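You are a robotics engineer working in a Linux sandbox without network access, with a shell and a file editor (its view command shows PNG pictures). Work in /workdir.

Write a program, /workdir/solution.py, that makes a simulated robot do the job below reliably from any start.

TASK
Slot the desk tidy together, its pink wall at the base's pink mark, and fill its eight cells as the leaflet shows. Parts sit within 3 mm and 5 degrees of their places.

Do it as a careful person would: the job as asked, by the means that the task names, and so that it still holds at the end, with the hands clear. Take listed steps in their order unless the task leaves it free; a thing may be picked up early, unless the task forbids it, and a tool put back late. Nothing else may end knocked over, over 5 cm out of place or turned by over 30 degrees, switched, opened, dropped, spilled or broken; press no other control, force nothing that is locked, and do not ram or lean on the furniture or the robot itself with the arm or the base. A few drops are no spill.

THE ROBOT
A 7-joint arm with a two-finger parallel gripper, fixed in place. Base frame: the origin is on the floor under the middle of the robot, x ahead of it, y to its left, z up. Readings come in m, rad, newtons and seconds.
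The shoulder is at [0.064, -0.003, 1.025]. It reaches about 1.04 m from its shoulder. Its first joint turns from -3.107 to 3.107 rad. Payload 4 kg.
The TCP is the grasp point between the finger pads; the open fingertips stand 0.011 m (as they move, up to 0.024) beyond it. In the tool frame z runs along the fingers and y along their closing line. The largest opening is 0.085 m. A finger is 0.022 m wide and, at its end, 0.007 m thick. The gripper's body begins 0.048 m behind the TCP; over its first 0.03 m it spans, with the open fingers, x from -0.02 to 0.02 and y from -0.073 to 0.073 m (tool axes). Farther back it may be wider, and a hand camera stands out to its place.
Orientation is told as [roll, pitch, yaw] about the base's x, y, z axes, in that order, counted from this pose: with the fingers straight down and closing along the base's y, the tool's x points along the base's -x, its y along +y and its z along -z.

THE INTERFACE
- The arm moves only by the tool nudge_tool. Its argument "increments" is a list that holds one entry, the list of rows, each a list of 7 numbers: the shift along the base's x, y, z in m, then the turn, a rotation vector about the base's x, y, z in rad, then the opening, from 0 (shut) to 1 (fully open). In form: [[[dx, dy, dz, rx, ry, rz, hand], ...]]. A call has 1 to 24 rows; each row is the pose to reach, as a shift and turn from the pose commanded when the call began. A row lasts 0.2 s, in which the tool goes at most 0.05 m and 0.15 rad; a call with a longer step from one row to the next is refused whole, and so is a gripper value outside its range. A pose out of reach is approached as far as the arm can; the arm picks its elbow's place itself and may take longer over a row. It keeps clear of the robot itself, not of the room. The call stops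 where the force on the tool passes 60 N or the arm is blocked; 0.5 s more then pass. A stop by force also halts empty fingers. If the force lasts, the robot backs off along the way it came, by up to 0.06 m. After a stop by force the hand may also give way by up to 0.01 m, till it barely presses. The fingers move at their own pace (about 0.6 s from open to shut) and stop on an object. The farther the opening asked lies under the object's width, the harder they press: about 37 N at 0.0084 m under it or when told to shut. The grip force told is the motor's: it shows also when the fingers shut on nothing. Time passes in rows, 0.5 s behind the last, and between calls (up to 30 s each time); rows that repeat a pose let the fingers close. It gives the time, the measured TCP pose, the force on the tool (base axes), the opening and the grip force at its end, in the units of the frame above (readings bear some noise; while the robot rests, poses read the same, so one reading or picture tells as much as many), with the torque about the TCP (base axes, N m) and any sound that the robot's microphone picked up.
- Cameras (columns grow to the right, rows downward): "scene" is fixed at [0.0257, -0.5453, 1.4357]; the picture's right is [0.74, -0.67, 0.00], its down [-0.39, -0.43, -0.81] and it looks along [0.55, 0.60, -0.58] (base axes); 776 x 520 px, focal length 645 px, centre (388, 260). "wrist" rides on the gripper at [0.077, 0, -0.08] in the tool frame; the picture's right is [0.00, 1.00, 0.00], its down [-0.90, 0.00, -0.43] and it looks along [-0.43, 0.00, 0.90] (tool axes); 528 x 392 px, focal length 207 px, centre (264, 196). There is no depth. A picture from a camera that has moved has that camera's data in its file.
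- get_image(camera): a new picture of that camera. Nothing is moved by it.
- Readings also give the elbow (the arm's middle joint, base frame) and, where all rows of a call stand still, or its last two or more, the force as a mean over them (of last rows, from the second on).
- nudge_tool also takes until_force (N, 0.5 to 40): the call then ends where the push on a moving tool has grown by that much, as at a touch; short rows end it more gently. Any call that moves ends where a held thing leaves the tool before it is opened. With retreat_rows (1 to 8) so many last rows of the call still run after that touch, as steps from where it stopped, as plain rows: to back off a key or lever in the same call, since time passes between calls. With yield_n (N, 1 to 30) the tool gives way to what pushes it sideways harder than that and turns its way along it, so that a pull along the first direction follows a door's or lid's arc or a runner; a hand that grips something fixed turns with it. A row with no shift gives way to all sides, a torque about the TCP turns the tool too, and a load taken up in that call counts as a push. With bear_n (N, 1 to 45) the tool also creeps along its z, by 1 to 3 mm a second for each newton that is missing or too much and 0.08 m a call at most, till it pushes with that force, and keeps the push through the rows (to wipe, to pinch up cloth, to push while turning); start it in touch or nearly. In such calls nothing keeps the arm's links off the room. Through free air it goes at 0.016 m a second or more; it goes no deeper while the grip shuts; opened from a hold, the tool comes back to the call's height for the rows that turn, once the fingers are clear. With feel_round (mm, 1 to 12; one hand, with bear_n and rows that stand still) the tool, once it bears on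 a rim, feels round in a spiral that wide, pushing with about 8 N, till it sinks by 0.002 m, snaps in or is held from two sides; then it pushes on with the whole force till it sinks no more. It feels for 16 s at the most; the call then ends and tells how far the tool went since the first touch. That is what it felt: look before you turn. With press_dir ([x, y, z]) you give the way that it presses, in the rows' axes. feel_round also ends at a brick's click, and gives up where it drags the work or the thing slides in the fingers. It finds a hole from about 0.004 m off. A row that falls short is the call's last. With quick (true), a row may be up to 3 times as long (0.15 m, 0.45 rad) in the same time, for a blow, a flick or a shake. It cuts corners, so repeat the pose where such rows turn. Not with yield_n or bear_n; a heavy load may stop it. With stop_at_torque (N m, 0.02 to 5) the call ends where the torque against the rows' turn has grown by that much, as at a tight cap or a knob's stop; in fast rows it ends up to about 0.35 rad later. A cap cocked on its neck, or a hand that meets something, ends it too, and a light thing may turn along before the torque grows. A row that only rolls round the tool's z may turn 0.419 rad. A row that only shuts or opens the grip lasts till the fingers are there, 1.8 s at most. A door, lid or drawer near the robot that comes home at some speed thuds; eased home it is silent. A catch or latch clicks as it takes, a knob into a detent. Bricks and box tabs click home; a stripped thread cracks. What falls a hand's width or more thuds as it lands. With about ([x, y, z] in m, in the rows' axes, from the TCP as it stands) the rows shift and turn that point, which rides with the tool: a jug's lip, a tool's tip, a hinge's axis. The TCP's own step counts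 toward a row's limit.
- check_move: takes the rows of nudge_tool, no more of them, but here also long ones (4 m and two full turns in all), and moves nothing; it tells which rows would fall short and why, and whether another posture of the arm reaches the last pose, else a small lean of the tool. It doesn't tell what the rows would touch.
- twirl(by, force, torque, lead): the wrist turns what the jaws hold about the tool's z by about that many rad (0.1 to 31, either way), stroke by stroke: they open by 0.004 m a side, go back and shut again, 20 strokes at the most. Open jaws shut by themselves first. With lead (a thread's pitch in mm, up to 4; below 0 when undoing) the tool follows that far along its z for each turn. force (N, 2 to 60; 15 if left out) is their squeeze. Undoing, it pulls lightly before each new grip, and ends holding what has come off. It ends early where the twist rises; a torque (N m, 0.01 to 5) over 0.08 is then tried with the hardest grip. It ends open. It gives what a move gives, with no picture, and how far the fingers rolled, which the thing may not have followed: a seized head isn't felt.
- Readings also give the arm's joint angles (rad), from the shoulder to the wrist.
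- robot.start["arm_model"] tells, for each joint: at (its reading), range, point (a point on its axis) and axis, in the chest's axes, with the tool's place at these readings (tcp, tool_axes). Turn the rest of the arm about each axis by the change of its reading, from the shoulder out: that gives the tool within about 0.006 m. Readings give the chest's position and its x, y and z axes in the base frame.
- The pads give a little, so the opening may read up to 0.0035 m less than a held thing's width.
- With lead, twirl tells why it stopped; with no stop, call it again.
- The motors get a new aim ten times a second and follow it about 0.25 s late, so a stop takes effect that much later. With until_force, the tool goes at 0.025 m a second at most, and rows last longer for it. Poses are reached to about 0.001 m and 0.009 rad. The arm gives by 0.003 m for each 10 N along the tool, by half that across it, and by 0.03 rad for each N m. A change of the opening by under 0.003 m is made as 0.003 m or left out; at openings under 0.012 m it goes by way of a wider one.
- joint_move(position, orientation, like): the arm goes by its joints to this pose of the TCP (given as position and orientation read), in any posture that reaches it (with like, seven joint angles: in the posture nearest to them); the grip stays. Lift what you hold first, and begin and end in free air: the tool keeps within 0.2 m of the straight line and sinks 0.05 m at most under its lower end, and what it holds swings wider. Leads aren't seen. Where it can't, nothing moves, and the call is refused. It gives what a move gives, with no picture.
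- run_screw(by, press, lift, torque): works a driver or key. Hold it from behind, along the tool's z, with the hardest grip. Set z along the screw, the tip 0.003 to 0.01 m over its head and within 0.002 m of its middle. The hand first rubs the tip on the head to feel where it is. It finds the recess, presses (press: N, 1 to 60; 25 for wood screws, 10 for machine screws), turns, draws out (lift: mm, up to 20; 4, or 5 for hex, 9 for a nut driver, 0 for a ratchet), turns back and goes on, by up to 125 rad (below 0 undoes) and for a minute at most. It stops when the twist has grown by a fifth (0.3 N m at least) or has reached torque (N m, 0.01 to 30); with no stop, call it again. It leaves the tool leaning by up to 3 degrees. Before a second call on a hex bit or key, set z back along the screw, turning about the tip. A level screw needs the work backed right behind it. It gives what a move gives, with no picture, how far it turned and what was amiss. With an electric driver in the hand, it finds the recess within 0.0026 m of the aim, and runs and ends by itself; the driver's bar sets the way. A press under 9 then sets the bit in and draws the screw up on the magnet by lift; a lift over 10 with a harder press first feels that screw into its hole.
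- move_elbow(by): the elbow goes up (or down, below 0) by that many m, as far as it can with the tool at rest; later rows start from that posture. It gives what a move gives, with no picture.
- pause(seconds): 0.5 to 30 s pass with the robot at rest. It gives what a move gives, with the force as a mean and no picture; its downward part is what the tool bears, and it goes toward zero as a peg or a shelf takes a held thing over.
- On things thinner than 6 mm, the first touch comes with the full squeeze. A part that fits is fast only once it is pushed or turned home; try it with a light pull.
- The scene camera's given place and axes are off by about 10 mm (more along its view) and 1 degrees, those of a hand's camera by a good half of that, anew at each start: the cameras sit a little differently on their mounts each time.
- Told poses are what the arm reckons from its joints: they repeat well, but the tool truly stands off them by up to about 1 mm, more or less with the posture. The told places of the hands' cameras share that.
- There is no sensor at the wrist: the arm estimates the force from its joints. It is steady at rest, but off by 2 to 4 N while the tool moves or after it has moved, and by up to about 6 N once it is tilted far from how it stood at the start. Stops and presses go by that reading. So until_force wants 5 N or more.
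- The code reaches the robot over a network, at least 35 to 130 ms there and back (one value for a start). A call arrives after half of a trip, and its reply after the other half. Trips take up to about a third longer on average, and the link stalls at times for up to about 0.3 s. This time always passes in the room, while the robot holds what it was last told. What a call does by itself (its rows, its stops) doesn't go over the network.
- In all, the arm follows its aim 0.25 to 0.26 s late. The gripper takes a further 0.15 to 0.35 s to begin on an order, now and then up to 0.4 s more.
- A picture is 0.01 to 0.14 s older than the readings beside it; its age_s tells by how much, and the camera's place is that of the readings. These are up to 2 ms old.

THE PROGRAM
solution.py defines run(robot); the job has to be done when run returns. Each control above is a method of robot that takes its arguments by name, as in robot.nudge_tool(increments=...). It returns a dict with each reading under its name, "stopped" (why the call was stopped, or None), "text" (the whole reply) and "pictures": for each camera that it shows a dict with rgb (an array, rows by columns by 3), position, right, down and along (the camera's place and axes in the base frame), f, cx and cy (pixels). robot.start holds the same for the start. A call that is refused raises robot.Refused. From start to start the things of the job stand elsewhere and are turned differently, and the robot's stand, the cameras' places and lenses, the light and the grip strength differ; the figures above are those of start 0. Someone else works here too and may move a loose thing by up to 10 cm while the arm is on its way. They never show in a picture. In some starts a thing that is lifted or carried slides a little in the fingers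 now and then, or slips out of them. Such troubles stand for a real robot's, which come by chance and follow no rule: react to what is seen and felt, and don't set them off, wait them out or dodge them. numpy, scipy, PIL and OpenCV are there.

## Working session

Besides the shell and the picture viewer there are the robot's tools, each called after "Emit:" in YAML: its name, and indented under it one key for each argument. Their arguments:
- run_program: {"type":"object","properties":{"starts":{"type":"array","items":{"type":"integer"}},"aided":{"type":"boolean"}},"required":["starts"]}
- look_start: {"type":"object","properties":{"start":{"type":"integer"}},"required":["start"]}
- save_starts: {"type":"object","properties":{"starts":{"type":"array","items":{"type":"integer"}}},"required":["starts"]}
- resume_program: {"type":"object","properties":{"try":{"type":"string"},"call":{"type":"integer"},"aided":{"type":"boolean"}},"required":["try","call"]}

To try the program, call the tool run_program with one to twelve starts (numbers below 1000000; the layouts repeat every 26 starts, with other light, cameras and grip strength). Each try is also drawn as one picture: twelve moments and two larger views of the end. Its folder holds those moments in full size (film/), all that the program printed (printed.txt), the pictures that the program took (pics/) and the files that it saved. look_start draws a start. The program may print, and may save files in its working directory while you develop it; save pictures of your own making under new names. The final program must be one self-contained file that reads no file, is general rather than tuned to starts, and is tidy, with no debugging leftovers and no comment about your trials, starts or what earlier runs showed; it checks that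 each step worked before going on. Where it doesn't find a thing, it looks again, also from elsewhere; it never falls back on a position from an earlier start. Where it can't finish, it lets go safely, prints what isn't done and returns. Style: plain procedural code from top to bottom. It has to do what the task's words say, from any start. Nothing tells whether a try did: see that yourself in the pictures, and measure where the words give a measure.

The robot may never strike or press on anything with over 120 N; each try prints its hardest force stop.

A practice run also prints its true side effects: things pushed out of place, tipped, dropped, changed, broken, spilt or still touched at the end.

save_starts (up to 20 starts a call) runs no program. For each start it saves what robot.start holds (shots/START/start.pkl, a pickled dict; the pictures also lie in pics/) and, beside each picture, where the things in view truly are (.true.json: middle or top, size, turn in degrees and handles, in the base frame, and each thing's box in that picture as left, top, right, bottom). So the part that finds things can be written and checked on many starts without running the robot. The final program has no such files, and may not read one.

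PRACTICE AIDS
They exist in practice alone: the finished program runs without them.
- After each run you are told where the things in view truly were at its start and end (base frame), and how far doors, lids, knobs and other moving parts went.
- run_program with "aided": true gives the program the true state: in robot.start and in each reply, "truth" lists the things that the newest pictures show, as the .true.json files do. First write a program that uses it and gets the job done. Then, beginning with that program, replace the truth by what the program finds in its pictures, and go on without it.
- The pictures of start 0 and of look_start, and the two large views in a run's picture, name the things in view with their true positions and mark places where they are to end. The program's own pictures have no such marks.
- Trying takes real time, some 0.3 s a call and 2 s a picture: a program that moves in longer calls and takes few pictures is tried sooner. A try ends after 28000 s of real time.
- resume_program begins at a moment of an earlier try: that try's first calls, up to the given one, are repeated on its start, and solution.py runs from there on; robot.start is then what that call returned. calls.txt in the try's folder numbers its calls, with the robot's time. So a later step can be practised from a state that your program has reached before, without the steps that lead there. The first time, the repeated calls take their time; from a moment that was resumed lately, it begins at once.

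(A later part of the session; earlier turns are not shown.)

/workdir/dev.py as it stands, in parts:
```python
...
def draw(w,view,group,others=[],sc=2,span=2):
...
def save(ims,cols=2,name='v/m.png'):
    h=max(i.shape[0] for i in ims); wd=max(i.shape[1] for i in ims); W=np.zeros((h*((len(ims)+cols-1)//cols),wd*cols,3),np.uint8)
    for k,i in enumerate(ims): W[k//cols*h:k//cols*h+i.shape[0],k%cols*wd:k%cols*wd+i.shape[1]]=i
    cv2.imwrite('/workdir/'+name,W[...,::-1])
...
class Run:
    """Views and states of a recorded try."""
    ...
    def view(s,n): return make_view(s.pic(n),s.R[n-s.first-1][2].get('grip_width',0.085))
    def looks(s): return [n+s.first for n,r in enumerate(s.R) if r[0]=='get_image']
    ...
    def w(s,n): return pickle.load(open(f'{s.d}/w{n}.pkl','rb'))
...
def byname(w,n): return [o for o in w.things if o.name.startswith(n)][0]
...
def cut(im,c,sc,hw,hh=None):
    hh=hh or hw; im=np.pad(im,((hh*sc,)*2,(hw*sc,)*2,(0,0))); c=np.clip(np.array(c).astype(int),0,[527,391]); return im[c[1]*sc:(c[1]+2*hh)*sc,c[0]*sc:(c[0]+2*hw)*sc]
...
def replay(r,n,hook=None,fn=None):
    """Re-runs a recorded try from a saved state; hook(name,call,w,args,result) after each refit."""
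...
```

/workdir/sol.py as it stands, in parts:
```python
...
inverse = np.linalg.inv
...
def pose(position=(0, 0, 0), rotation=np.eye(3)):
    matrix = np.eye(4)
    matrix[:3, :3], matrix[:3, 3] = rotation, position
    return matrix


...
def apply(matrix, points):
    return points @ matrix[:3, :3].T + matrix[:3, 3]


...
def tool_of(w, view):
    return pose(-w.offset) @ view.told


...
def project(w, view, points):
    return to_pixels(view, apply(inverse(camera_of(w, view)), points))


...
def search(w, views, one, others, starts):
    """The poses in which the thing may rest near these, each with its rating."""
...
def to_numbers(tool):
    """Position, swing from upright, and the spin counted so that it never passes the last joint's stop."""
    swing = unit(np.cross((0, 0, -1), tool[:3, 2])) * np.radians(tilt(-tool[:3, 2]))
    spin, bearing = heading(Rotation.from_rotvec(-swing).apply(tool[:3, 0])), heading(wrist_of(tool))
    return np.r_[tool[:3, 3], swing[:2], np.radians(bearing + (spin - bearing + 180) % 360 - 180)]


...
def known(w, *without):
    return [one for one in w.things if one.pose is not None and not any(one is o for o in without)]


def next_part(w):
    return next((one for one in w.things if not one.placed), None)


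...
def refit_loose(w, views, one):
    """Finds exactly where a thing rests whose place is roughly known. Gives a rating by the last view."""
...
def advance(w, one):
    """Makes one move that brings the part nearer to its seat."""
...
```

```bash
cd /workdir && sed -n '/ADVANCE cross wall 1/,/ADVANCE cross wall 4/p' runs/039_start510/log.txt | grep -v 'tidy 0\|^ *[0-9]* *TEXT' | cut -c1-210
```

```text
  94 == ADVANCE cross wall 1 t 178.1 cpu 31
  94  pick cross wall 1 at [659.6 -74.8 746.7] grip [ 5.5  0.  60. ] lean 0 spin 0 open 0.026 seat handtilt 0
  97   loose cross wall 1 0.76 [-0.  -0.2 -0.  -0.1 -0.   0.1] 
  99   loose cross wall 1 0.79 [-0.2 -0.  -0.1 -0.   0.  -0. ] 
 100  drive True touch 9 miss [-0.2 -0.1  0.2] [0.2 0.  0.2] F [1.4 0.2 2. ] w 0.0259
 101  grip True 0.0059 27.8
 102    STOP stopped in row 5: the held thing left the tool; the commanded pose is now the measured one
 102    SETBACK the cross wall 1 slipped out of the fingers
 102 RECOVER
 105  refind [-0.3  0.9 -0.  -0.1]
 105 == ADVANCE cross wall 1 t 192.9 cpu 32
 105  SURVEY cross wall 1
 115    search cross wall 1 [0.23, 0.21, 0.2, 0.18, 0.18, 0.17, 0.08, 0.07]
 115    hunt cross wall 1 [0.76, 0.76, 0.75, 0.16]
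 115   located cross wall 1 [662.2 -99.  782.9] 
 115  misfit cross wall 1 74.85 [  81.4 -209.1  -11.9   51.1    1.2    0.4] 
 115 == ADVANCE cross wall 1 t 209.5 cpu 39
 115  pick cross wall 1 at [661.5 -72.9 761.9] grip [71.6 18.3 48. ] lean 51 spin -89 open 0 ('push', [622.0, -74.0, 762.0], 51) handtilt 0
 119   loose cross wall 1 0.74 [-0.4 -0.4  0.  -0.5  0.2  0.2] 
 121   loose cross wall 1 0.74 [-0.1 -0.4 -0.5  0.2  0.2 -0. ] 
 121   LOWCOVER cross wall 4 0.44 5408
 122  drive True touch 9 miss [-0.5  0.2 -0.5] [0.  0.2 0.1] F [ 1.  -0.8  1.1] w 0.0
 123  drive True touch 9 miss [ 0.2  0.3 -0.3] [0.  0.3 0.1] F [ 1.1 -0.6  1.4] w 0.0
 124 == ADVANCE cross wall 1 t 240.0 cpu 47
 124  SURVEY cross wall 1
 134    search cross wall 1 [0.82, 0.12, 0.09, 0.09, 0.07, 0.03, 0.02, 0.02]
 134   located cross wall 1 [ 622.6 -102.2  777.3] 
 134  misfit cross wall 1 72.24 [  41.8 -212.4  -17.5   61.6   -6.6   14. ] 
 134 == ADVANCE cross wall 1 t 254.7 cpu 50
 134  pick cross wall 1 at [621.8 -72.7 761.5] grip [-54.9   0.   49.1] lean 14 spin -2 open 0.038 ('carry', [626.0, 498.0, 746.0], 0) handtilt 23
 137   loose cross wall 1 0.8 [-0.1  0.7  0.2  1.4 -0.2  0.6] 
 139   loose cross wall 1 0.77 [ 0.2 -0.1 -0.   0.3 -0.1  0. ] 
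 139   LOWCOVER cross wall 5 0.44 4860
 140  drive True touch 9 miss [-0.3 -0.3  0. ] [-0.3  0.  -0.1] F [-0.9  0.3  1.6] w 0.0377
 141  grip True 0.0081 28.6
 144  held 0.0 [ 0.  0.  0.  0. -0. -0.] 
 144  SETBACK the cross wall 1 has shifted in the fingers
 144 RECOVER
 147  refind [-0.7 -0.  -0.  -0. ]
 147  ASIDE
 150    STOP stopped in row 11: the force on the tool changed by as much as was asked; the commanded pose now lies on the row's line, as far along as the tool got
 150   drive False touch 7 miss [-0.4  1.1 61.5] [ 0.1  0.2 -0.4] F [-0.6  0.1  1.8] w 0.0059
 151 == ADVANCE cross wall 1 t 296.4 cpu 53
 151  SURVEY cross wall 1
 161    search cross wall 1 [0.81, 0.73, 0.42, 0.32, 0.22, 0.21, 0.19, 0.18]
 161   located cross wall 1 [574.4 498.8 779.6] 
 161  misfit cross wall 1 130.0 [ -6.7 389.8 -15.2   0.1   0.1   0.3] 
 161 == ADVANCE cross wall 1 t 312.5 cpu 55
 161  pick cross wall 1 at [574.3 498.8 746.1] grip [ 5.5  0.  60. ] lean 10 spin 0 open 0.026 seat handtilt 10
 164   loose cross wall 1 0.65 [-0.6 -0.3  0.  -0.1 -0.1  0. ] 
 166   loose cross wall 1 0.71 [ 0.5  0.2 -0.1  0.  -0.   0. ] 
 167  drive True touch 9 miss [ 0.  -0.3 -0.8] [ 0.  -0.1 -0.1] F [-1.5 -1.1  1.9] w 0.0255
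 168  grip True 0.0059 27.5
 170   held 0.71 [ 0.2  0.   0.4 -0.   0.2 -0. ] 
 171   drive True touch 9 miss [-0.4  0.2 -0.1] [-0.3  0.1 -0.1] F [ 0.5 -0.4  0.4] w 0.0059
 172   held 0.73 [ 0.  0. -0.  0.  0. -0.] 
 173   drive True touch 9 miss [-0.2 -0.1  0.2] [-0.2  0.1 -0. ] F [ 0.2 -1.   0.8] w 0.0059
 174   held 0.75 [ 0. -0. -0. -0. -0.  0.] 
 175   drive True touch 9 miss [ 0.  -0.  -0.3] [-0.2  0.1 -0.1] F [ 0.6 -0.4  0.7] w 0.0059
 176   drive True touch 7 miss [ 0.1  0.3 -0.3] [ 0.1 -0.3  0. ] F [-0.6  0.1  0.5] w 0.0059
 178   drive True touch 10 miss [ 0.5 -0.2  0.2] [ 0.1 -0.3  0. ] F [-0.4 -0.2  2.1] w 0.0059
 178  insert 20.1
 184  misfit cross wall 1 4.02 [ 0.8 -0.4 20.1  0.1  0.3 -0. ] 
 184  inspect cross wall 1 0.35
 184  misfit cross wall 1 0.08 [-0.1  0.1  0.2 -0.1  0.1 -0. ] 
 184 == ADVANCE cross wall 2 t 350.1 cpu 57
 184  pick cross wall 2 at [ 659.3 -125.   747.4] grip [ 5.5  0.  60. ] lean 0 spin 0 open 0.026 seat handtilt 0
 187   loose cross wall 2 0.75 [ 0.4  0.6 -0.1 -0.  -0.  -0. ] 
 189   loose cross wall 2 0.8 [-0.1 -0.1 -0.2 -0.  -0.   0. ] 
 190  drive True touch 9 miss [0.1 0.1 0.1] [-0.2  0.2  0.2] F [0.6 0.3 1.4] w 0.0263
 191  grip True 0.0059 28.0
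 193   held 0.73 [-0.3 -0.  -0.7  0.  -0.   0. ] 
 194   drive True touch 9 miss [ 0.2 -0.1 -0.2] [ 0.1 -0.  -0.1] F [ 0.7 -0.8  1.7] w 0.0059
 195   held 0.58 [ 0.2  0.  -0.3 -0.   0.2  0. ] 
 196   drive True touch 9 miss [ 0.1  0.3 -0.1] [-0.2  0.2 -0.1] F [ 1.4 -0.5  1.7] w 0.0059
 197   held 0.7 [-0.5  0.  -0.3  0.   0.3 -0. ] 
 198   drive True touch 9 miss [ 0.5 -0.7 -0. ] [ 0.1  0.2 -0.1] F [ 1.1 -0.4  1.9] w 0.0059
 199   drive True touch 7 miss [-0.2  0.2 -0.3] [ 0.1  0.2 -0.1] F [1.6 0.1 3.4] w 0.0059
 201   drive True touch 10 miss [-0.2 -0.5 -0.4] [ 0.1  0.2 -0.1] F [ 0.1 -1.   2.1] w 0.0059
 201  insert 16.3
 207  misfit cross wall 2 3.26 [-0.2 -0.4 16.3  0.1 -0.2  0.2] 
 207  inspect cross wall 2 0.35
 207  misfit cross wall 2 0.05 [-0.1  0.1 -0.1  0.   0.  -0.1] 
 207 == ADVANCE cross wall 3 t 384.8 cpu 58
 207  pick cross wall 3 at [ 658.6 -174.8  746.3] grip [ 5.5  0.  60. ] lean 0 spin 0 open 0.026 seat handtilt 0
 210   loose cross wall 3 0.75 [ 0.6 -0.  -0.   0.  -0.   0.2] 
 212   loose cross wall 3 0.7 [ 0.2 -0.3  0.  -0.1 -0.  -0. ] 
 213  drive True touch 9 miss [-0.5 -0.2  0.5] [-0.  -0.1 -0.1] F [0.1 0.5 1.8] w 0.0255
 214  grip True 0.0059 28.2
 215    STOP stopped in row 6: the held thing left the tool; the commanded pose is now the measured one
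 215    SETBACK the cross wall 3 slipped out of the fingers
 215 RECOVER
 218  refind [-0.2  0.8  0.  -0.1]
 218 == ADVANCE cross wall 3 t 401.4 cpu 59
 218  SURVEY cross wall 3
 228    search cross wall 3 [0.22, 0.05, 0.04, 0.02, 0.01, 0.01, 0.0, 0.0]
 228    hunt cross wall 3 [0.74, 0.74, 0.74, 0.74]
 228   located cross wall 3 [ 672.5 -140.9  765.3] 
 228  misfit cross wall 3 60.38 [  91.7 -155.2  -29.4  -90.1    2.    -1.7] 
 228 == ADVANCE cross wall 3 t 418.1 cpu 64
 228  pick cross wall 3 at [ 671.2 -174.3  765.4] grip [ -0.  -17.8  26. ] lean 90 spin 5 open 0.071 ('carry', [652.0, -130.0, 765.0], 90) handtilt 0
 231   loose cross wall 3 0.82 [-0.2  0.  -0.2  0.1  0.1 -0.2] 
 233   loose cross wall 3 0.84 [ 0.5  0.3 -0.  -0.  -0.   0.2] 
 234  drive True touch 9 miss [ 0.2 -0.2 -0. ] [0.2 0.3 0.1] F [ 0.8 -0.6  2.6] w 0.071
 235  grip True 0.054 28.8
 239   STOP stopped in row 5: the force on the tool changed by as much as was asked; the commanded pose now lies on the row's line, as far along as the tool got
 239  drive False touch 7 miss [0.3 0.2 6.9] [-0.1 -0.   0.2] F [-0.5 -0.8  2.4] w 0.054
 240 == ADVANCE cross wall 3 t 448.6 cpu 66
 240  SURVEY cross wall 3
 251    search cross wall 3 [0.82, 0.18, 0.17, 0.15, 0.09, 0.08, 0.03, 0.01]
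 251   located cross wall 3 [ 616.7 -128.9  762.5] 
 251  misfit cross wall 3 49.63 [  35.9 -143.2  -32.3  -85.9  -85.1   56.6] 
 251 == ADVANCE cross wall 3 t 468.3 cpu 69
 251  pick cross wall 3 at [ 647.6 -129.2  775.4] grip [-52.2 -17.8  19.7] lean 93 spin -79 open 0.06 ('carry', [651.0, -130.0, 778.0], 106) handtilt 31
 255   loose cross wall 3 0.71 [ 1.7 -1.   0.1 -0.4 -0.3  1.9] 
 257   loose cross wall 3 0.8 [-0.5 -1.2 -0.3 -0.4  0.1  0.4] 
 258  drive True touch 9 miss [0.3 0.1 0.5] [-0.2  0.3 -0. ] F [-1.5  1.4  2.3] w 0.0599
 261  grip False 0.0403 28.8
 263  SETBACK the fingers did not get hold of the cross wall 3
 263 RECOVER
 266  refind [-0.1 -0.3  0.  -0.2]
 266 == ADVANCE cross wall 3 t 496.1 cpu 72
 266  SURVEY cross wall 3
 276    search cross wall 3 [0.86, 0.18, 0.17, 0.17, 0.08, 0.05, 0.01, 0.01]
 276   located cross wall 3 [ 616.4 -129.   762.4] 
 276  misfit cross wall 3 49.65 [  35.3 -143.4  -32.4  -86.6  -85.5   55.5] 
 276 == ADVANCE cross wall 3 t 512.6 cpu 74
 276  pick cross wall 3 at [ 647.  -129.6  775.8] grip [-52.2 -17.8  19.7] lean 93 spin -79 open 0.06 ('carry', [651.0, -130.0, 778.0], 106) handtilt 32
 280   loose cross wall 3 0.74 [ 0.1  0.3  0.1 -0.1  0.1 -0.1] 
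 282   loose cross wall 3 0.75 [-0.2 -0.2 -0.1  0.   0.   0.1] 
 283  drive True touch 9 miss [-0.4 -0.3  0.1] [-0.1 -0.1 -0.1] F [-0.5  2.1  1.7] w 0.0599
 284  grip True 0.0422 28.8
 288  drive True touch 7 miss [-0.1  0.   3.8] [ 0.1 -0.1 -0.1] F [-3.3  1.6  7.3] w 0.0422
 289 == ADVANCE cross wall 3 t 546.9 cpu 76
 289  SURVEY cross wall 3
 299    search cross wall 3 [0.79, 0.19, 0.15, 0.15, 0.04, 0.02, 0.02, 0.02]
 299   located cross wall 3 [ 615.9 -129.1  762.6] 
 299  misfit cross wall 3 49.63 [  34.9 -143.4  -32.2  -86.5  -84.    55.4] 
 299 == ADVANCE cross wall 3 t 561.8 cpu 78
 299  pick cross wall 3 at [ 646.8 -130.2  775.5] grip [-52.2 -17.8  19.7] lean 93 spin -80 open 0.06 ('carry', [651.0, -130.0, 778.0], 106) handtilt 32
 303   loose cross wall 3 0.7 [-0.2  0.  -0.1 -0.8  0.  -0.3] 
 305   loose cross wall 3 0.8 [ 1.3 -2.3 -0.1 -0.4 -0.2  2.4] 
 306  drive True touch 9 miss [ 0.2  0.2 -0.1] [ 0.  -0.1  0.1] F [-0.7  1.2  2. ] w 0.0603
 309  grip False 0.04 28.5
 311  SETBACK the fingers did not get hold of the cross wall 3
 311 RECOVER
 314  refind [-0.4 -0.3  0.  -0.2]
 314 == ADVANCE cross wall 3 t 589.2 cpu 81
 314  SURVEY cross wall 3
 324    search cross wall 3 [0.83, 0.11, 0.11, 0.09, 0.08, 0.01, 0.01, 0.0]
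 324   located cross wall 3 [ 616.  -129.   762.1] 
 324  misfit cross wall 3 49.67 [  35.2 -143.5  -32.7  -87.1  -85.1   54.7] 
 324 == ADVANCE cross wall 3 t 605.7 cpu 84
 324  pick cross wall 3 at [ 646.7 -130.1  775.6] grip [-52.2 -17.8  19.7] lean 93 spin -80 open 0.06 ('carry', [651.0, -130.0, 778.0], 106) handtilt 32
 328   loose cross wall 3 0.72 [ 1.8 -0.7  0.1  0.2 -0.5  1.9] 
 330   loose cross wall 3 0.79 [-0.7 -1.2 -0.3 -0.1  0.2  0.4] 
 331  drive True touch 9 miss [-0.4  0.3 -0.3] [ 0.2 -0.  -0.1] F [-0.5  1.7  0.8] w 0.0603
 334  grip False 0.0403 28.7
 336  SETBACK the fingers did not get hold of the cross wall 3
 336 RECOVER
 339  refind [-0.2 -0.7  0.  -0.1]
 339 == ADVANCE cross wall 3 t 633.4 cpu 87
 339  SURVEY cross wall 3
 349    search cross wall 3 [0.89, 0.11, 0.09, 0.08, 0.07, 0.04, 0.02, 0.01]
 349   located cross wall 3 [ 616.  -128.6  761.8] 
 349  misfit cross wall 3 49.5 [  35.1 -142.9  -33.   -87.1  -85.    54.8] 
 349 == ADVANCE cross wall 3 t 649.9 cpu 90
 349  pick cross wall 3 at [ 646.6 -129.7  775.4] grip [-52.2 -17.8  19.7] lean 93 spin -80 open 0.06 ('carry', [651.0, -130.0, 778.0], 106) handtilt 32
 353   loose cross wall 3 0.72 [ 1.6 -0.9 -0.3  0.3 -0.2  1.7] 
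 355   loose cross wall 3 0.8 [-0.5 -1.   0.2 -0.4  0.2  0.4] 
 356  drive True touch 9 miss [0.4 0.6 0.2] [ 0.   0.1 -0. ] F [-1.5  0.   1.9] w 0.0599
 357  grip True 0.0407 28.3
 361   STOP stopped in row 22: the force on the tool changed by as much as was asked; the commanded pose now lies on the row's line, as far along as the tool got
 361  drive False touch 7 miss [0.2 0.2 8.6] [0.  0.1 0. ] F [-1.2  0.3  3.2] w 0.0403
 362 == ADVANCE cross wall 3 t 684.3 cpu 92
 362  SURVEY cross wall 3
 372    search cross wall 3 [0.83, 0.21, 0.18, 0.17, 0.16, 0.15, 0.15, 0.08]
 372   located cross wall 3 [ 620.7 -130.9  766.2] 
 372  misfit cross wall 3 50.48 [  40.  -145.1  -28.6  -69.4  -69.2   69.1] 
 372 == ADVANCE cross wall 3 t 699.0 cpu 95
 372  pick cross wall 3 at [ 654.2 -131.   766.3] grip [-3.5 -0.  66. ] lean 14 spin -76 open 0.033 ('carry', [542.0, -118.0, 746.0], 0) handtilt 40
 376   loose cross wall 3 0.66 [ 0.7  0.8 -0.5  0.3  0.6  0.1] 
 378   loose cross wall 3 0.56 [ 0.4  0.7 -0.5 -0.1  0.2  0.2] 
 379  drive True touch 9 miss [ 0.4  0.3 -0.5] [ 0.1  0.1 -0. ] F [-0.6  1.   1.8] w 0.0337
 382  grip False 0.0152 28.7
 383  drive True touch 20 miss [ 0.5 -0.1  0.1] [ 0.1  0.  -0.1] F [-1.8  1.8  0.3] w 0.0059
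 384  grip True 0.0059 28.5
 386  held 0.2 [ 1. -0.  0. -0. -0.  0.] 
 389   STOP stopped in row 9: the force on the tool changed by as much as was asked; the commanded pose now lies on the row's line, as far along as the tool got
 389  drive False touch 7 miss [ 0.6  0.5 11. ] [ 0.2 -0.1 -0.3] F [-0.3  1.4  0.7] w 0.0059
 390 == ADVANCE cross wall 3 t 735.8 cpu 96
 390  pick cross wall 3 at [ 542.  -118.   746.3] grip [ 5.5  0.  60. ] lean 0 spin 90 open 0.026 seat handtilt 0
 395   loose cross wall 3 0.74 [-2.2 -0.  -0.  -0.  -0.   0.2] 
 397   loose cross wall 3 0.79 [-0.2  0.  -0.   0.  -0.  -0. ] 
 397   LOWCOVER cross wall 4 0.46 761
 398  drive True touch 9 miss [ 0.2  0.4 -0.1] [ 0.1 -0.1  0.3] F [ 1.8 -0.9  2. ] w 0.0259
 399  grip True 0.0059 27.9
 401   held 0.85 [ 0.   0.   0.3 -0.   0.   0. ] 
 402   drive True touch 9 miss [-0.4  0.3 -0.2] [-0.1 -0.1  0.2] F [ 1.  -1.1  1.9] w 0.0059
 403   held 0.77 [-0. -0.  0.  0. -0. -0.] 
 404   drive True touch 9 miss [0.1 0.4 0.1] [-0.1 -0.1  0.2] F [ 1.3 -1.5  1.4] w 0.0059
 405   held 0.67 [-0.3 -0.  -0.6 -0.   0.3 -0. ] 
 406   drive True touch 9 miss [ 0.1 -0.1  0.3] [0.3 0.1 0.2] F [ 1.2 -0.4  2.2] w 0.0059
 407   drive True touch 7 miss [ 0.1 -0.1 -0. ] [0.3 0.1 0.2] F [ 0.9 -0.2  1.3] w 0.0059
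 409   drive True touch 10 miss [ 0.3  0.  -0. ] [-0.   0.2  0.1] F [0.4 0.2 1.8] w 0.0059
 409  insert 17.6
 415  misfit cross wall 3 3.52 [ 0.3  0.  17.6 -0.  -0.2 -0.2] 
 415  inspect cross wall 3 0.54
 415  misfit cross wall 3 0.08 [-0.1  0.2 -0.1 -0.1 -0.   0. ] 
 415 == ADVANCE cross wall 4 t 776.0 cpu 97
```

```bash
cd /workdir && for d in runs/039_start5*; do echo $d; sed -n '/ADVANCE black/,/ADVANCE red/p' $d/log.txt | grep 'pick\|held\|misfit\|loose' | cut -c1-150; done
```

```text
runs/039_start500
 316  pick black box at [ 468.2 -106.   743.4] grip [ 0.   0.  77.2] lean 0 spin 6 open 0.056 seat handtilt 0
 319   loose black box 0.33 [-6.2  0.1  0.1 -0.  -0.  -1. ] 
 321   loose black box 0.74 [ 6.2 -0.2 -0.   0.  -0.   0.2] 
 325   held 0.66 [-0.2 -0.   0.1 -0.   0.  -0. ] 
 327   held 0.66 [ 0. -0. -0. -0. -0. -0.] 
 335  misfit black box 0.41 [ 0.7 -0.1 -1.7 -0.  -0.1 -0.2] 
 335  misfit black box 0.4 [ 0.9 -0.  -1.2 -0.1  0.2 -0.6] 
runs/039_start501
 315  pick black box at [613.3 -48.2 744.9] grip [ 0.   0.  77.2] lean 0 spin -29 open 0.056 seat handtilt 0
 318   loose black box 0.45 [-0.4 -0.4 -0.4 -0.  -0.  -0.7] 
 320   loose black box 0.72 [-0.5  0.1 -0.   0.  -0.  -0. ] 
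 324   held 0.58 [ 0.  -0.  -0.1 -0.  -0.  -0. ] 
 326   held 0.65 [ 0.1  0.  -0.1  0.  -0.   0. ] 
 334  misfit black box 0.44 [ 0.1 -0.2 -2.2 -0.2  0.1 -0.1] 
 334  misfit black box 0.43 [ 0.7 -0.1 -1.8 -0.5  0.6 -0. ] 
runs/039_start502
 285  pick black box at [466.4 -25.5 742.4] grip [ 0.   0.  77.2] lean 0 spin 41 open 0.056 seat handtilt 8
 288   loose black box 0.67 [ 0.9 -0.8 -0.4 -0.9 -1.9 -1.9] 
 290   loose black box 0.73 [-0.1 -0.3 -0.2 -0.  -0.5 -0.6] 
 294   held 0.73 [ 0.   0.1  0.1  0.  -0.   0. ] 
 296   held 0.69 [ 0.2  0.   0.   0.  -0.1  0. ] 
 304  misfit black box 0.47 [ 0.2  0.1 -2.3 -0.1 -0.4  0.2] 
 304  misfit black box 0.5 [ 1.1  0.3 -1.6 -0.1  0.4  0.1] 
runs/039_start503
 300  pick black box at [ 576.6 -164.4  744.2] grip [ 0.   0.  77.2] lean 0 spin -30 open 0.056 seat handtilt 0
 303   loose black box 0.59 [-0.9  0.8 -0.8  0.   0.  -0.2] 
 305   loose black box 0.75 [-0.   0.1  0.7 -0.  -0.   0.1] 
 309   held 0.59 [ 0.3 -0.  -0.2 -0.  -0.1 -0. ] 
 311   held 0.64 [ 0.1 -0.1 -0.  -0.  -0.  -0. ] 
 319  misfit black box 0.25 [ 0.2  0.3 -1.1  0.1 -0.1 -0. ] 
 319  misfit black box 0.32 [ 0.9  0.1 -0.4 -0.   0.3  0.1] 
runs/039_start504
 286  pick black box at [ 462.5 -177.7  740.1] grip [ 0.   0.  77.2] lean 0 spin -46 open 0.056 seat handtilt 5
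 289   loose black box 0.56 [ 0.7  1.1  0.3  1.  -0.6 -0.7] 
 291   loose black box 0.55 [-2.1  0.1  1.1 -0.1  2.4  0.3] 
 295   held 0.27 [-0.   0.   0.1  0.  -0.   0. ] 
 297   held 0.4 [ 0.1 -0.   0.   0.  -0.   0. ] 
 301   held 0.28 [-0.   0.   0.1  0.  -0.   0. ] 
 303   held 0.36 [ 0.2  0.  -0.   0.  -0.   0. ] 
 307   held 0.44 [ 9.5  0.1  1.4  0.  -9.2  0.1] 
 309   held 0.5 [-0.   0.1  0.   0.  -0.   0. ] 
 317  misfit black box 0.44 [-0.5 -0.1 -2.   0.   0.   0.3] 
 317  misfit black box 0.49 [ 1.3  0.1 -1.   0.1  0.9  0.3] 
runs/039_start505
 380  pick black box at [399.2 -87.1 744.7] grip [ 0.   0.  77.2] lean 0 spin -15 open 0.056 seat handtilt 0
 383   loose black box 0.64 [-0.5  0.4 -0.6  0.  -0.  -0.2] 
 385   loose black box 0.73 [-0.4 -0.2  0.  -0.  -0.   0. ] 
 389   held 0.6 [ 0.2 -0.1 -0.2 -0.  -0.  -0.1] 
 391   held 0.55 [-0.  -0.1 -0.1 -0.   0.  -0. ] 
 399  misfit black box 0.3 [ 0.1  0.  -1.5  0.1 -0.1  0.3] 
 399  misfit black box 0.36 [ 1.1 -0.2 -0.3 -0.1  0.6  0.4] 
runs/039_start506
 359  pick black box at [ 432.3 -177.8  743. ] grip [ 0.   0.  77.2] lean 0 spin -9 open 0.056 seat handtilt 0
 362   loose black box 0.53 [-7.1  0.3 -1.   0.4  5.7 -0.2] 
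 364   loose black box 0.61 [ 5.7 -0.5  1.3 -0.4 -5.7 -0.1] 
 368   held 0.5 [ 0.4  0.2 -0.1  0.1 -0.1  0.1] 
 370   held 0.61 [ 0.3  0.1  0.   0.  -0.1  0. ] 
 378  misfit black box 0.55 [-0.1 -0.8 -2.4 -0.  -0.2 -0. ] 
 378  misfit black box 0.59 [ 1.2 -0.8 -1.6 -0.1  0.8  0.2] 
runs/039_start507
 301  pick black box at [439.2 -93.3 743.5] grip [ 0.   0.  77.2] lean 0 spin -9 open 0.056 seat handtilt 0
 304   loose black box 0.7 [-0.5 -0.  -0.1 -0.  -0.   0. ] 
 306   loose black box 0.78 [ 0.1 -0.1  0.3 -0.  -0.   0. ] 
 310   held 0.57 [-0.4  0.   0.3  0.   0.1  0. ] 
 312   held 0.66 [-0.   0.   0.2  0.  -0.   0. ] 
 320  misfit black box 0.28 [-0.1 -0.3 -1.3 -0.   0.2 -0.1] 
 320  misfit black box 0.23 [ 0.5  0.  -0.8  0.3  0.  -0.2] 
runs/039_start508
 315  pick black box at [ 560.8 -155.2  745.2] grip [ 0.   0.  77.2] lean 0 spin 11 open 0.056 seat handtilt 0
 318   loose black box 0.56 [-0.3 -0.1 -0.9 -0.   0.   0.4] 
 320   loose black box 0.73 [-0.4  0.1  0.5 -0.  -0.  -0.2] 
 324   held 0.54 [-1.   0.2 -3.   0.1  0.2  0.1] 
 326   held 0.77 [ 0.6  0.   2.1  0.  -0.2 -0. ] 
 334  misfit black box 0.38 [ 0.5 -0.4 -1.6  0.1  0.1 -0.3] 
 334  misfit black box 0.35 [ 0.9 -0.2 -1.   0.1  0.7 -0.3] 
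runs/039_start509
 314  pick black box at [453.6 -19.2 744.6] grip [ 0.   0.  77.2] lean 0 spin -46 open 0.056 seat handtilt 0
 317   loose black box 0.63 [-0.7  0.4 -0.8  0.  -0.  -0.3] 
 319   loose black box 0.79 [ 0.   0.1  0.   0.   0.  -0.1] 
 323   held 0.63 [-0.4  0.   0.2  0.   0.1  0. ] 
 325   held 0.6 [-0.  0.  0.  0. -0.  0.] 
 333  misfit black box 0.38 [ 0.5 -0.7 -1.1  0.  -0.3  0.1] 
 333  misfit black box 0.61 [ 1.7 -0.4 -1.  -0.1 -0.2  0.3] 
runs/039_start510
 538  pick black box at [395.4 -86.  742.8] grip [ 0.   0.  77.2] lean 0 spin -18 open 0.056 seat handtilt 0
 541   loose black box 0.59 [-0.7 -0.1 -0.7  0.   0.   2.1] 
 543   loose black box 0.37 [-0.3  0.1 -0.9 -0.   0.   0.2] 
 547   held 0.53 [10.2  0.1 -0.   0.  -8.9  0.1] 
 549   held 0.42 [-0.3  0.   0.2  0.   0.1  0. ] 
 557  misfit black box 0.29 [ 0.4 -0.3 -1.2 -0.1  0.1  0.1] 
 557  misfit black box 0.66 [ 1.9  0.2 -1.1  0.1  0.5  0.2] 
runs/039_start511
 286  pick black box at [ 564.6 -185.   743.6] grip [ 0.   0.  77.2] lean 0 spin 11 open 0.056 seat handtilt 0
 289   loose black box 0.36 [-1.3  0.5 -0.7  0.   0.   0.4] 
 291   loose black box 0.5 [-0.5 -0.1  0.1 -0.   0.  -0.1] 
 295   held 0.56 [-0.5  0.   0.3  0.   0.1  0. ] 
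 297   held 0.6 [-0.  0.  0.  0. -0. -0.] 
 305  misfit black box 0.52 [-0.1  0.1 -2.6 -0.1  0.1 -0.1] 
 305  misfit black box 0.49 [ 1.3 -0.  -1.3 -0.2  0.8 -0.3] 
```

```bash
cd /workdir && ls runs/039_start510/film | head -30; cat > m1.py <<'E'
import re,glob,sys,collections,numpy as np
D=collections.defaultdict(list)
for f in sorted(glob.glob(f'runs/{sys.argv[1]}_start*/log.txt')):
    L=open(f).read().split('\n')
    for i,l in enumerate(L):
        m=re.match(r'\s*\d+\s+inspect (\w+ (?:box|pot|tube|stick|bottle)) ',l)
        if m and 'misfit' in L[i-1] and 'misfit' in L[i+1]:
            a,b=[np.array(re.search(r'\[(.*?)\]',x).group(1).split(),float) for x in (L[i-1],L[i+1])]
            last=any('== INSPECT 16' in x for x in L[:i])
            D[m.group(1),last].append(np.r_[a,b])
np.set_printoptions(suppress=True,precision=1,linewidth=200)
for k,v in sorted(D.items()):
    v=np.array(v); print(k,len(v),'before',v[:,:3].mean(0),'after',v[:,6:].mean(0),'sd',v[:,6:9].std(0),'max',np.linalg.norm(v[:,6:8],axis=1).max().round(1))
E
python m1.py 039
```

```text
00_0s.png
01_39s.png
02_101s.png
03_134s.png
04_188s.png
05_279s.png
06_391s.png
07_540s.png
08_747s.png
09_875s.png
10_1025s.png
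11_1165s.png
('black box', False) 12 before [ 0.2 -0.2 -1.8] after [ 1.1 -0.1 -1.1 -0.   0.5  0. ] sd [0.4 0.3 0.4] max 1.9
('black box', True) 12 before [ 1.1 -0.1 -1.1] after [ 1.4  0.  -0.7  0.2  0.2  0.2] sd [0.4 0.4 0.1] max 2.0
('blue box', False) 12 before [-0.1 -0.3 -1.3] after [ 0.6 -0.1 -0.7 -0.1 -0.1 -0. ] sd [0.4 0.7 0.3] max 1.8
('blue box', True) 12 before [ 0.6 -0.1 -0.7] after [ 0.2 -0.4 -0.7  0.   0.2  0. ] sd [0.5 0.5 0.1] max 1.7
('green bottle', False) 12 before [ 0.2 -0.2 -0.8] after [ 0.3 -0.3 -0.9  0.  -0.7 -0. ] sd [0.4 0.4 0.3] max 1.0
('green bottle', True) 12 before [ 0.3 -0.3 -0.9] after [-0.1  0.1 -0.9  0.5 -0.2  0. ] sd [0.5 0.5 0.1] max 1.1
('orange box', False) 12 before [ 0.  -0.3 -0.8] after [ 0.3 -0.4 -0.6  0.   0.2 -0. ] sd [0.4 0.4 0.3] max 1.5
('orange box', True) 12 before [ 0.3 -0.4 -0.6] after [ 0.3 -0.3 -0.4  0.1  0.1 -0. ] sd [0.5 0.4 0.2] max 1.1
('purple tube', False) 12 before [ 0.2 -0.  -1.3] after [ 0.3 -0.1 -1.   0.1  0.1  0.1] sd [0.4 0.3 0.3] max 0.9
('purple tube', True) 12 before [ 0.3 -0.1 -1. ] after [ 0.3 -0.3 -0.9 -0.2 -0.  -0. ] sd [0.4 0.3 0.1] max 1.0
('red pot', False) 12 before [-0.1 -0.2 -1.6] after [ 0.4 -0.2 -0.6  0.1 -0.1 -0. ] sd [0.6 0.3 0.4] max 2.0
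('red pot', True) 12 before [ 0.4 -0.2 -0.6] after [ 0.1 -0.1 -1.   0.2 -0.   0. ] sd [0.6 0.3 0.2] max 1.6
('teal stick', False) 12 before [ 0.1 -0.  -1.7] after [ 0.5 -0.2 -1.1 -0.2  0.3  0. ] sd [0.3 0.5 0.2] max 1.1
('teal stick', True) 12 before [ 0.5 -0.2 -1.1] after [ 0.5 -0.1 -1.2  0.1  0.3  0. ] sd [0.3 0.4 0.1] max 1.1
('yellow pot', False) 12 before [ 0.3 -0.1 -1.1] after [ 0.2 -0.2 -1.   0.1 -0.  -0. ] sd [0.4 0.4 0.3] max 1.2
('yellow pot', True) 12 before [ 0.2 -0.2 -1. ] after [ 0.3 -0.1 -0.8  0.5  0.   0. ] sd [0.4 0.5 0.1] max 1.3
```

```bash
cd /workdir && cat dev.py; cat u3.py; ls runs/039_start509/pics | tail -50 | tr '\n' ' '; ls runs/039_start509/w*.pkl | tr '\n' ' '
```

```text
import pickle,glob,time,sys,os
import numpy as np,cv2
np.set_printoptions(suppress=True,precision=2,linewidth=190)
SRC=''.join(open(f).read() for f in sorted(glob.glob('/workdir/src/*.py')))
open('/workdir/sol.py','w').write(SRC)
from sol import *
def truths(t): return t['things'] if isinstance(t,dict) else t
def load(d):
    L=pickle.load(open(d+'/log.pkl','rb'))
    V=[make_view(p,r['grip_width']) for c,p,r,t in L if c=='wrist']
    off=np.mean([v.told[:3,3]-l[2]['position'] for v,l in zip(V,[l for l in L if l[0]=='wrist'])],0)
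    w=SimpleNamespace(offset=off,mount=MOUNT.copy(),balance=np.ones(3))
    T={}
    for l in L:
        for t in truths(l[3]): T[t['name']+(str(round(t['centre'][1],2)) if 'cross' in t['name'] else '')]=t
    return w,V,T
def draw(w,view,group,others=[],sc=2,span=2):
    im=np.clip(shade(w,view,'rgb'),0,255).astype(np.uint8); im=cv2.resize(im,None,fx=sc,fy=sc,interpolation=cv2.INTER_CUBIC)
    fr=cv2.resize(shade(w,view,'free'),None,fx=sc,fy=sc); im[(fr>0.2)&(fr<0.8)]=(255,255,0)
    for g in group:
        P,px,n,c=outline(w,view,[g],[o for o in group+others if o is not g])
        if not len(P): continue
        o,s=find_edges(w,view,px,n,c,span)
        for q,oo,ss in zip(px,o,s):
            cv2.circle(im,tuple(np.round((q+.5)*sc-.5).astype(int).tolist()),1 if sc>2 else 0,(0,255,255) if ss>0.35 and abs(oo)<1 else (255,0,0),-1)
    return im
def save(ims,cols=2,name='v/m.png'):
    h=max(i.shape[0] for i in ims); wd=max(i.shape[1] for i in ims); W=np.zeros((h*((len(ims)+cols-1)//cols),wd*cols,3),np.uint8)
    for k,i in enumerate(ims): W[k//cols*h:k//cols*h+i.shape[0],k%cols*wd:k%cols*wd+i.shape[1]]=i
    cv2.imwrite('/workdir/'+name,W[...,::-1])
kit=make_items
def true_scene(T,P):
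    S=[]; b=make_base(); b.pose=P; S.append(b)
    for c,h in (('pink',40),('yellow',52),('teal',64)):
        t=T[f'long {c} wall']; o=make_long_wall(c,h); o.pose=shift(*t['centre'][:2],0.755)@turn('z',90); S.append(o)
    for k,(n,t) in enumerate([(n,t) for n,t in T.items() if 'cross' in n]):
        o=make_cross_wall(k); o.pose=shift(*t['centre'][:2],0.746); S.append(o)
    for o in kit():
        t=[t for n,t in T.items() if n.split()[0]==o.colour and 'wall' not in n][0]; o.true=t
        if t['foot_top_z'][1]-t['foot_top_z'][0]<0.05:
            o.lying=True; o.pose=shift(*t['centre'])@turn('z',(t['yaw']+180 if o.kind=='box' else 180+(t['yaw']%180-90)))@turn('y',90)@shift(0,0,-o.top/2)
        else: o.lying=False; o.pose=shift(*t['centre'])@turn('z',t['yaw'])@shift(0,0,-o.top/2)
        S.append(o)
    return S

def crop(w,v,o,oth,sc=5,half=45):
    c=project(w,v,apply(o.pose,o.middle)).astype(int); im=draw(w,v,[o],oth,sc=sc); im=np.pad(im,((half*sc,)*2,(half*sc,)*2,(0,0)))
    c=np.clip(c,0,[527,391]); return im[c[1]*sc:(c[1]+2*half)*sc,c[0]*sc:(c[0]+2*half)*sc]

def rec_of(d):
    d=glob.glob(f'/workdir/runs/{d:03d}_*')[0] if isinstance(d,int) else d
    R=pickle.load(open(d+'/rec.pkl','rb')); return d,[r for r in R if not isinstance(r[2],str)]
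class Run:
    """Views and states of a recorded try."""
    def __init__(s,d,first=0):
        s.d,s.R=rec_of(d); s.first=first
    def pic(s,n,cam='wrist'):
        p=dict(s.R[n-s.first][2]['pictures'][cam]); F=sorted(glob.glob(f'{s.d}/pics/*_{cam}.png'),key=lambda f:int(os.path.basename(f).split('_')[0])); K=[k for k in s.looks() if cam in s.R[k-s.first][2]['pictures']]
        p['rgb']=cv2.imread(F[len(F)-len(K)+K.index(n)])[...,::-1].copy(); return p
    def view(s,n): return make_view(s.pic(n),s.R[n-s.first-1][2].get('grip_width',0.085))
    def looks(s): return [n+s.first for n,r in enumerate(s.R) if r[0]=='get_image']
    def states(s): return sorted(int(os.path.basename(f)[1:-4]) for f in glob.glob(s.d+'/w*.pkl'))
    def w(s,n): return pickle.load(open(f'{s.d}/w{n}.pkl','rb'))
class Halt(Exception): pass
class Replay:
    Refused=KeyError
    def __init__(s,run,n=0): s.run=run; s.n=n; s.start=run.R[n-run.first][2]
    def __getattr__(s,name):
        def call(**kw):
            s.n+=1
            if s.n-s.run.first>=len(s.run.R): raise Halt('end of record')
            nm,_,r=s.run.R[s.n-s.run.first]
            if nm!=name: raise Halt(f'diverged at {s.n}: {name} for {nm}')
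            r=dict(r)
            if name=='get_image': r['pictures']={kw['camera']:s.run.pic(s.n,kw['camera'])}
            return r
        return call
def byname(w,n): return [o for o in w.things if o.name.startswith(n)][0]
def wire(w,v,things,sc=3,im=None,col=(0,255,0)):
    im=cv2.resize(np.clip(v.rgb*w.balance*1.2,0,255).astype(np.uint8),None,fx=sc,fy=sc,interpolation=cv2.INTER_CUBIC) if im is None else im
    for o in things:
        for p in o.pieces:
            for q in project(w,v,apply(o.pose,p.corners)): cv2.circle(im,tuple(np.round((q+.5)*sc-.5).astype(int).tolist()),2,col,-1)
    return im
def cut(im,c,sc,hw,hh=None):
    hh=hh or hw; im=np.pad(im,((hh*sc,)*2,(hw*sc,)*2,(0,0))); c=np.clip(np.array(c).astype(int),0,[527,391]); return im[c[1]*sc:(c[1]+2*hh)*sc,c[0]*sc:(c[0]+2*hw)*sc]
import sol
def replay(r,n,hook=None,fn=None):
    """Re-runs a recorded try from a saved state; hook(name,call,w,args,result) after each refit."""
    w=r.w(n); w.robot=Replay(r,n); old={}
    def wrap(name):
        f=old[name]=getattr(sol,name)
        def g(w,*a,**k):
            res=f(w,*a,**k)
            if hook: hook(name,w.robot.n,w,a,res)
            return res
        setattr(sol,name,g)
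    for name in ('refit_held','refit_tidy','refit_loose','misfit'): wrap(name)
    try: (fn or sol.work)(w)
    except Halt as e: pass
    finally:
        for k,f in old.items(): setattr(sol,k,f)
    return w
from dev import *
ims=[]
for s in sys.argv[1:]:
    s,n=s.split(':'); r=Run(glob.glob(f'runs/*{s}')[-1]); n=int(n)
    w=r.w([k for k in r.states() if k>=n][0]); o=next_part(w); L=[k for k in r.looks() if k<=n][-4:]
    for k in (L[0],L[1],L[3]):
        v=r.view(k); p=o.pose if o.pose is not None else o.last_seen
        im=wire(w,v,[o] if o.pose is not None else [],sc=2); ims.append(cut(im,project(w,v,apply(p,o.middle)),2,120,85))
save(ims,3)
374_wrist.json 374_wrist.png 376_wrist.json 376_wrist.png 380_wrist.json 380_wrist.png 382_wrist.json 382_wrist.png 387_wrist.json 387_wrist.png 389_wrist.json 389_wrist.png 395_wrist.json 395_wrist.png 397_wrist.json 397_wrist.png 401_wrist.json 401_wrist.png 403_wrist.json 403_wrist.png 407_wrist.json 407_wrist.png 409_wrist.json 409_wrist.png 415_wrist.json 415_wrist.png 417_wrist.json 417_wrist.png 421_wrist.json 421_wrist.png 423_wrist.json 423_wrist.png 427_wrist.json 427_wrist.png 429_wrist.json 429_wrist.png 435_wrist.json 435_wrist.png 437_wrist.json 437_wrist.png 441_wrist.json 441_wrist.png 444_wrist.json 444_wrist.png 446_wrist.json 446_wrist.png 448_wrist.json 448_wrist.png 451_wrist.json 451_wrist.png runs/039_start509/w117.pkl runs/039_start509/w140.pkl runs/039_start509/w163.pkl runs/039_start509/w186.pkl runs/039_start509/w209.pkl runs/039_start509/w222.pkl runs/039_start509/w236.pkl runs/039_start509/w25.pkl runs/039_start509/w255.pkl runs/039_start509/w275.pkl runs/039_start509/w294.pkl runs/039_start509/w314.pkl runs/039_start509/w333.pkl runs/039_start509/w353.pkl runs/039_start509/w372.pkl runs/039_start509/w391.pkl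 runs/039_start509/w48.pkl runs/039_start509/w71.pkl runs/039_start509/w94.pkl 
```

```bash
cd /workdir && cat > m2.py <<'E'
from dev import *
ims=[]
for s,n in (('039_start509',314),('039_start510',538)):
    r=Run('runs/'+s)
    def hook(name,k,w,a,res):
        if name=='refit_held': v=a[0]; o=w.held
        elif name=='refit_loose': v=a[0][-1]; o=a[1]
        else: return
        if o.colour!='black': return
        im=draw(w,v,[o],known(w,o),sc=3); ims.append(cut(im,project(w,v,apply(o.pose,o.middle)),3,65,60))
        print(name,k,res,(inverse(w.grip)[:3,3]*1000 if w.held else ''),np.degrees(to_numbers(tool_of(w,v))[5]))
    replay(r,n,hook,lambda w:advance(w,next_part(w)))
save(ims,4)
E
python m2.py
```

```text
refit_loose 317 0.6305666258248163  -46.30596845952999
refit_loose 319 0.7855362824372256  -46.71876131848083
refit_held 323 0.6255584891798892 [-0.41 -0.04 76.98] 0.6579268331175285
refit_held 325 0.5974705040733256 [-0.44 -0.06 76.98] 0.6415529613641695
refit_loose 541 0.5861456315769781  -17.72204007114084
refit_loose 543 0.369700691788294  -15.508389158683913
refit_held 547 0.5258470452353524 [10.23 -0.08 77.19] 0.21213261657928228
refit_held 549 0.42163777817677905 [ 9.91 -0.1  77.05] 0.1754402364237535
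```

View /workdir/v/m.png

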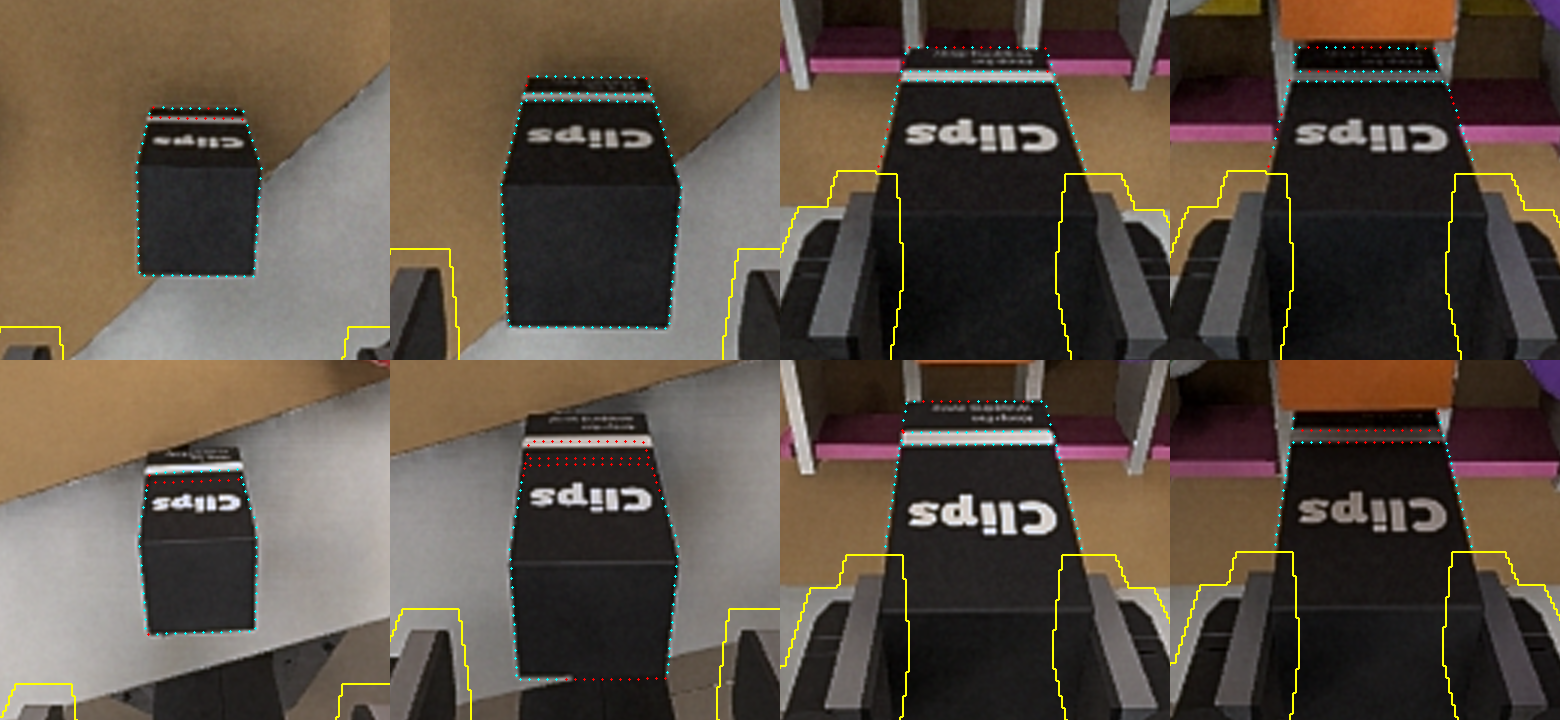

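```bash
cd /workdir && cat > m3.py <<'E'
from dev import *
import re
fe=sol.find_edges
for s in range(500,512):
    r=Run(f'runs/039_start{s}'); n=int([l for l in open(r.d+'/log.txt') if 'ADVANCE black' in l][0].split()[0]); row=[]
    w0=r.w(n); o=byname(w0,'black'); L=[k for k in r.looks() if k>n][:2]; V=[r.view(k) for k in L]; p0=o.pose
    for b in (0,0.25,0.5):
        def f(w,view,px,nr,col,span):
            o_,s_=fe(w,view,px,nr,col,span); return o_+b*(col[:,0]=='black')-b*(col[:,1]=='black'),s_
        sol.find_edges=f; o.pose=p0
        sol.refit_loose(w0,V[:1],o); q=sol.refit_loose(w0,V,o)
        if b==0: ref=o.pose
        d=(inverse(tool_of(w0,V[1]))[:3,:3]@(o.pose[:3,3]-ref[:3,3]))*1000
        row.append(f'{q:.2f} z {o.pose[2,3]*1000:.1f} (mat {w0.mat*1000:.1f}) dx {d[0]:.1f} |')
    print(s,*row)
E
python m3.py
```

```text
500 0.74 z 743.5 (mat 745.3) dx 0.0 | 0.72 z 744.4 (mat 745.3) dx 0.4 | 0.68 z 745.3 (mat 745.3) dx 0.7 |
501 0.72 z 744.5 (mat 746.2) dx 0.0 | 0.73 z 745.5 (mat 746.2) dx 0.5 | 0.70 z 746.5 (mat 746.2) dx 0.9 |
502 0.73 z 742.1 (mat 745.9) dx 0.0 | 0.71 z 743.1 (mat 745.9) dx 0.5 | 0.71 z 744.2 (mat 745.9) dx 0.9 |
503 0.75 z 744.1 (mat 745.9) dx 0.0 | 0.73 z 744.9 (mat 745.9) dx 0.4 | 0.69 z 745.9 (mat 745.9) dx 1.0 |
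504 0.55 z 741.6 (mat 745.9) dx 0.0 | 0.56 z 742.3 (mat 745.9) dx 0.5 | 0.75 z 745.2 (mat 745.9) dx 12.1 |
505 0.73 z 744.2 (mat 745.9) dx 0.0 | 0.74 z 745.2 (mat 745.9) dx 0.5 | 0.74 z 746.1 (mat 745.9) dx 1.0 |
506 0.61 z 742.6 (mat 745.5) dx 0.0 | 0.60 z 743.8 (mat 745.5) dx 0.7 | 0.60 z 744.8 (mat 745.5) dx 1.2 |
507 0.78 z 743.7 (mat 745.1) dx 0.0 | 0.78 z 744.5 (mat 745.1) dx 0.4 | 0.77 z 745.2 (mat 745.1) dx 0.7 |
508 0.73 z 744.7 (mat 746.1) dx 0.0 | 0.69 z 745.8 (mat 746.1) dx 0.6 | 0.66 z 746.7 (mat 746.1) dx 1.0 |
509 0.79 z 743.9 (mat 745.9) dx 0.0 | 0.77 z 744.8 (mat 745.9) dx 0.4 | 0.76 z 745.7 (mat 745.9) dx 0.9 |
510 0.37 z 741.1 (mat 746.3) dx 0.0 | 0.33 z 742.2 (mat 746.3) dx 0.4 | 0.40 z 743.6 (mat 746.3) dx 6.7 |
511 0.50 z 743.0 (mat 746.0) dx 0.0 | 0.50 z 743.9 (mat 746.0) dx 0.6 | 0.49 z 744.8 (mat 746.0) dx 1.1 |
```

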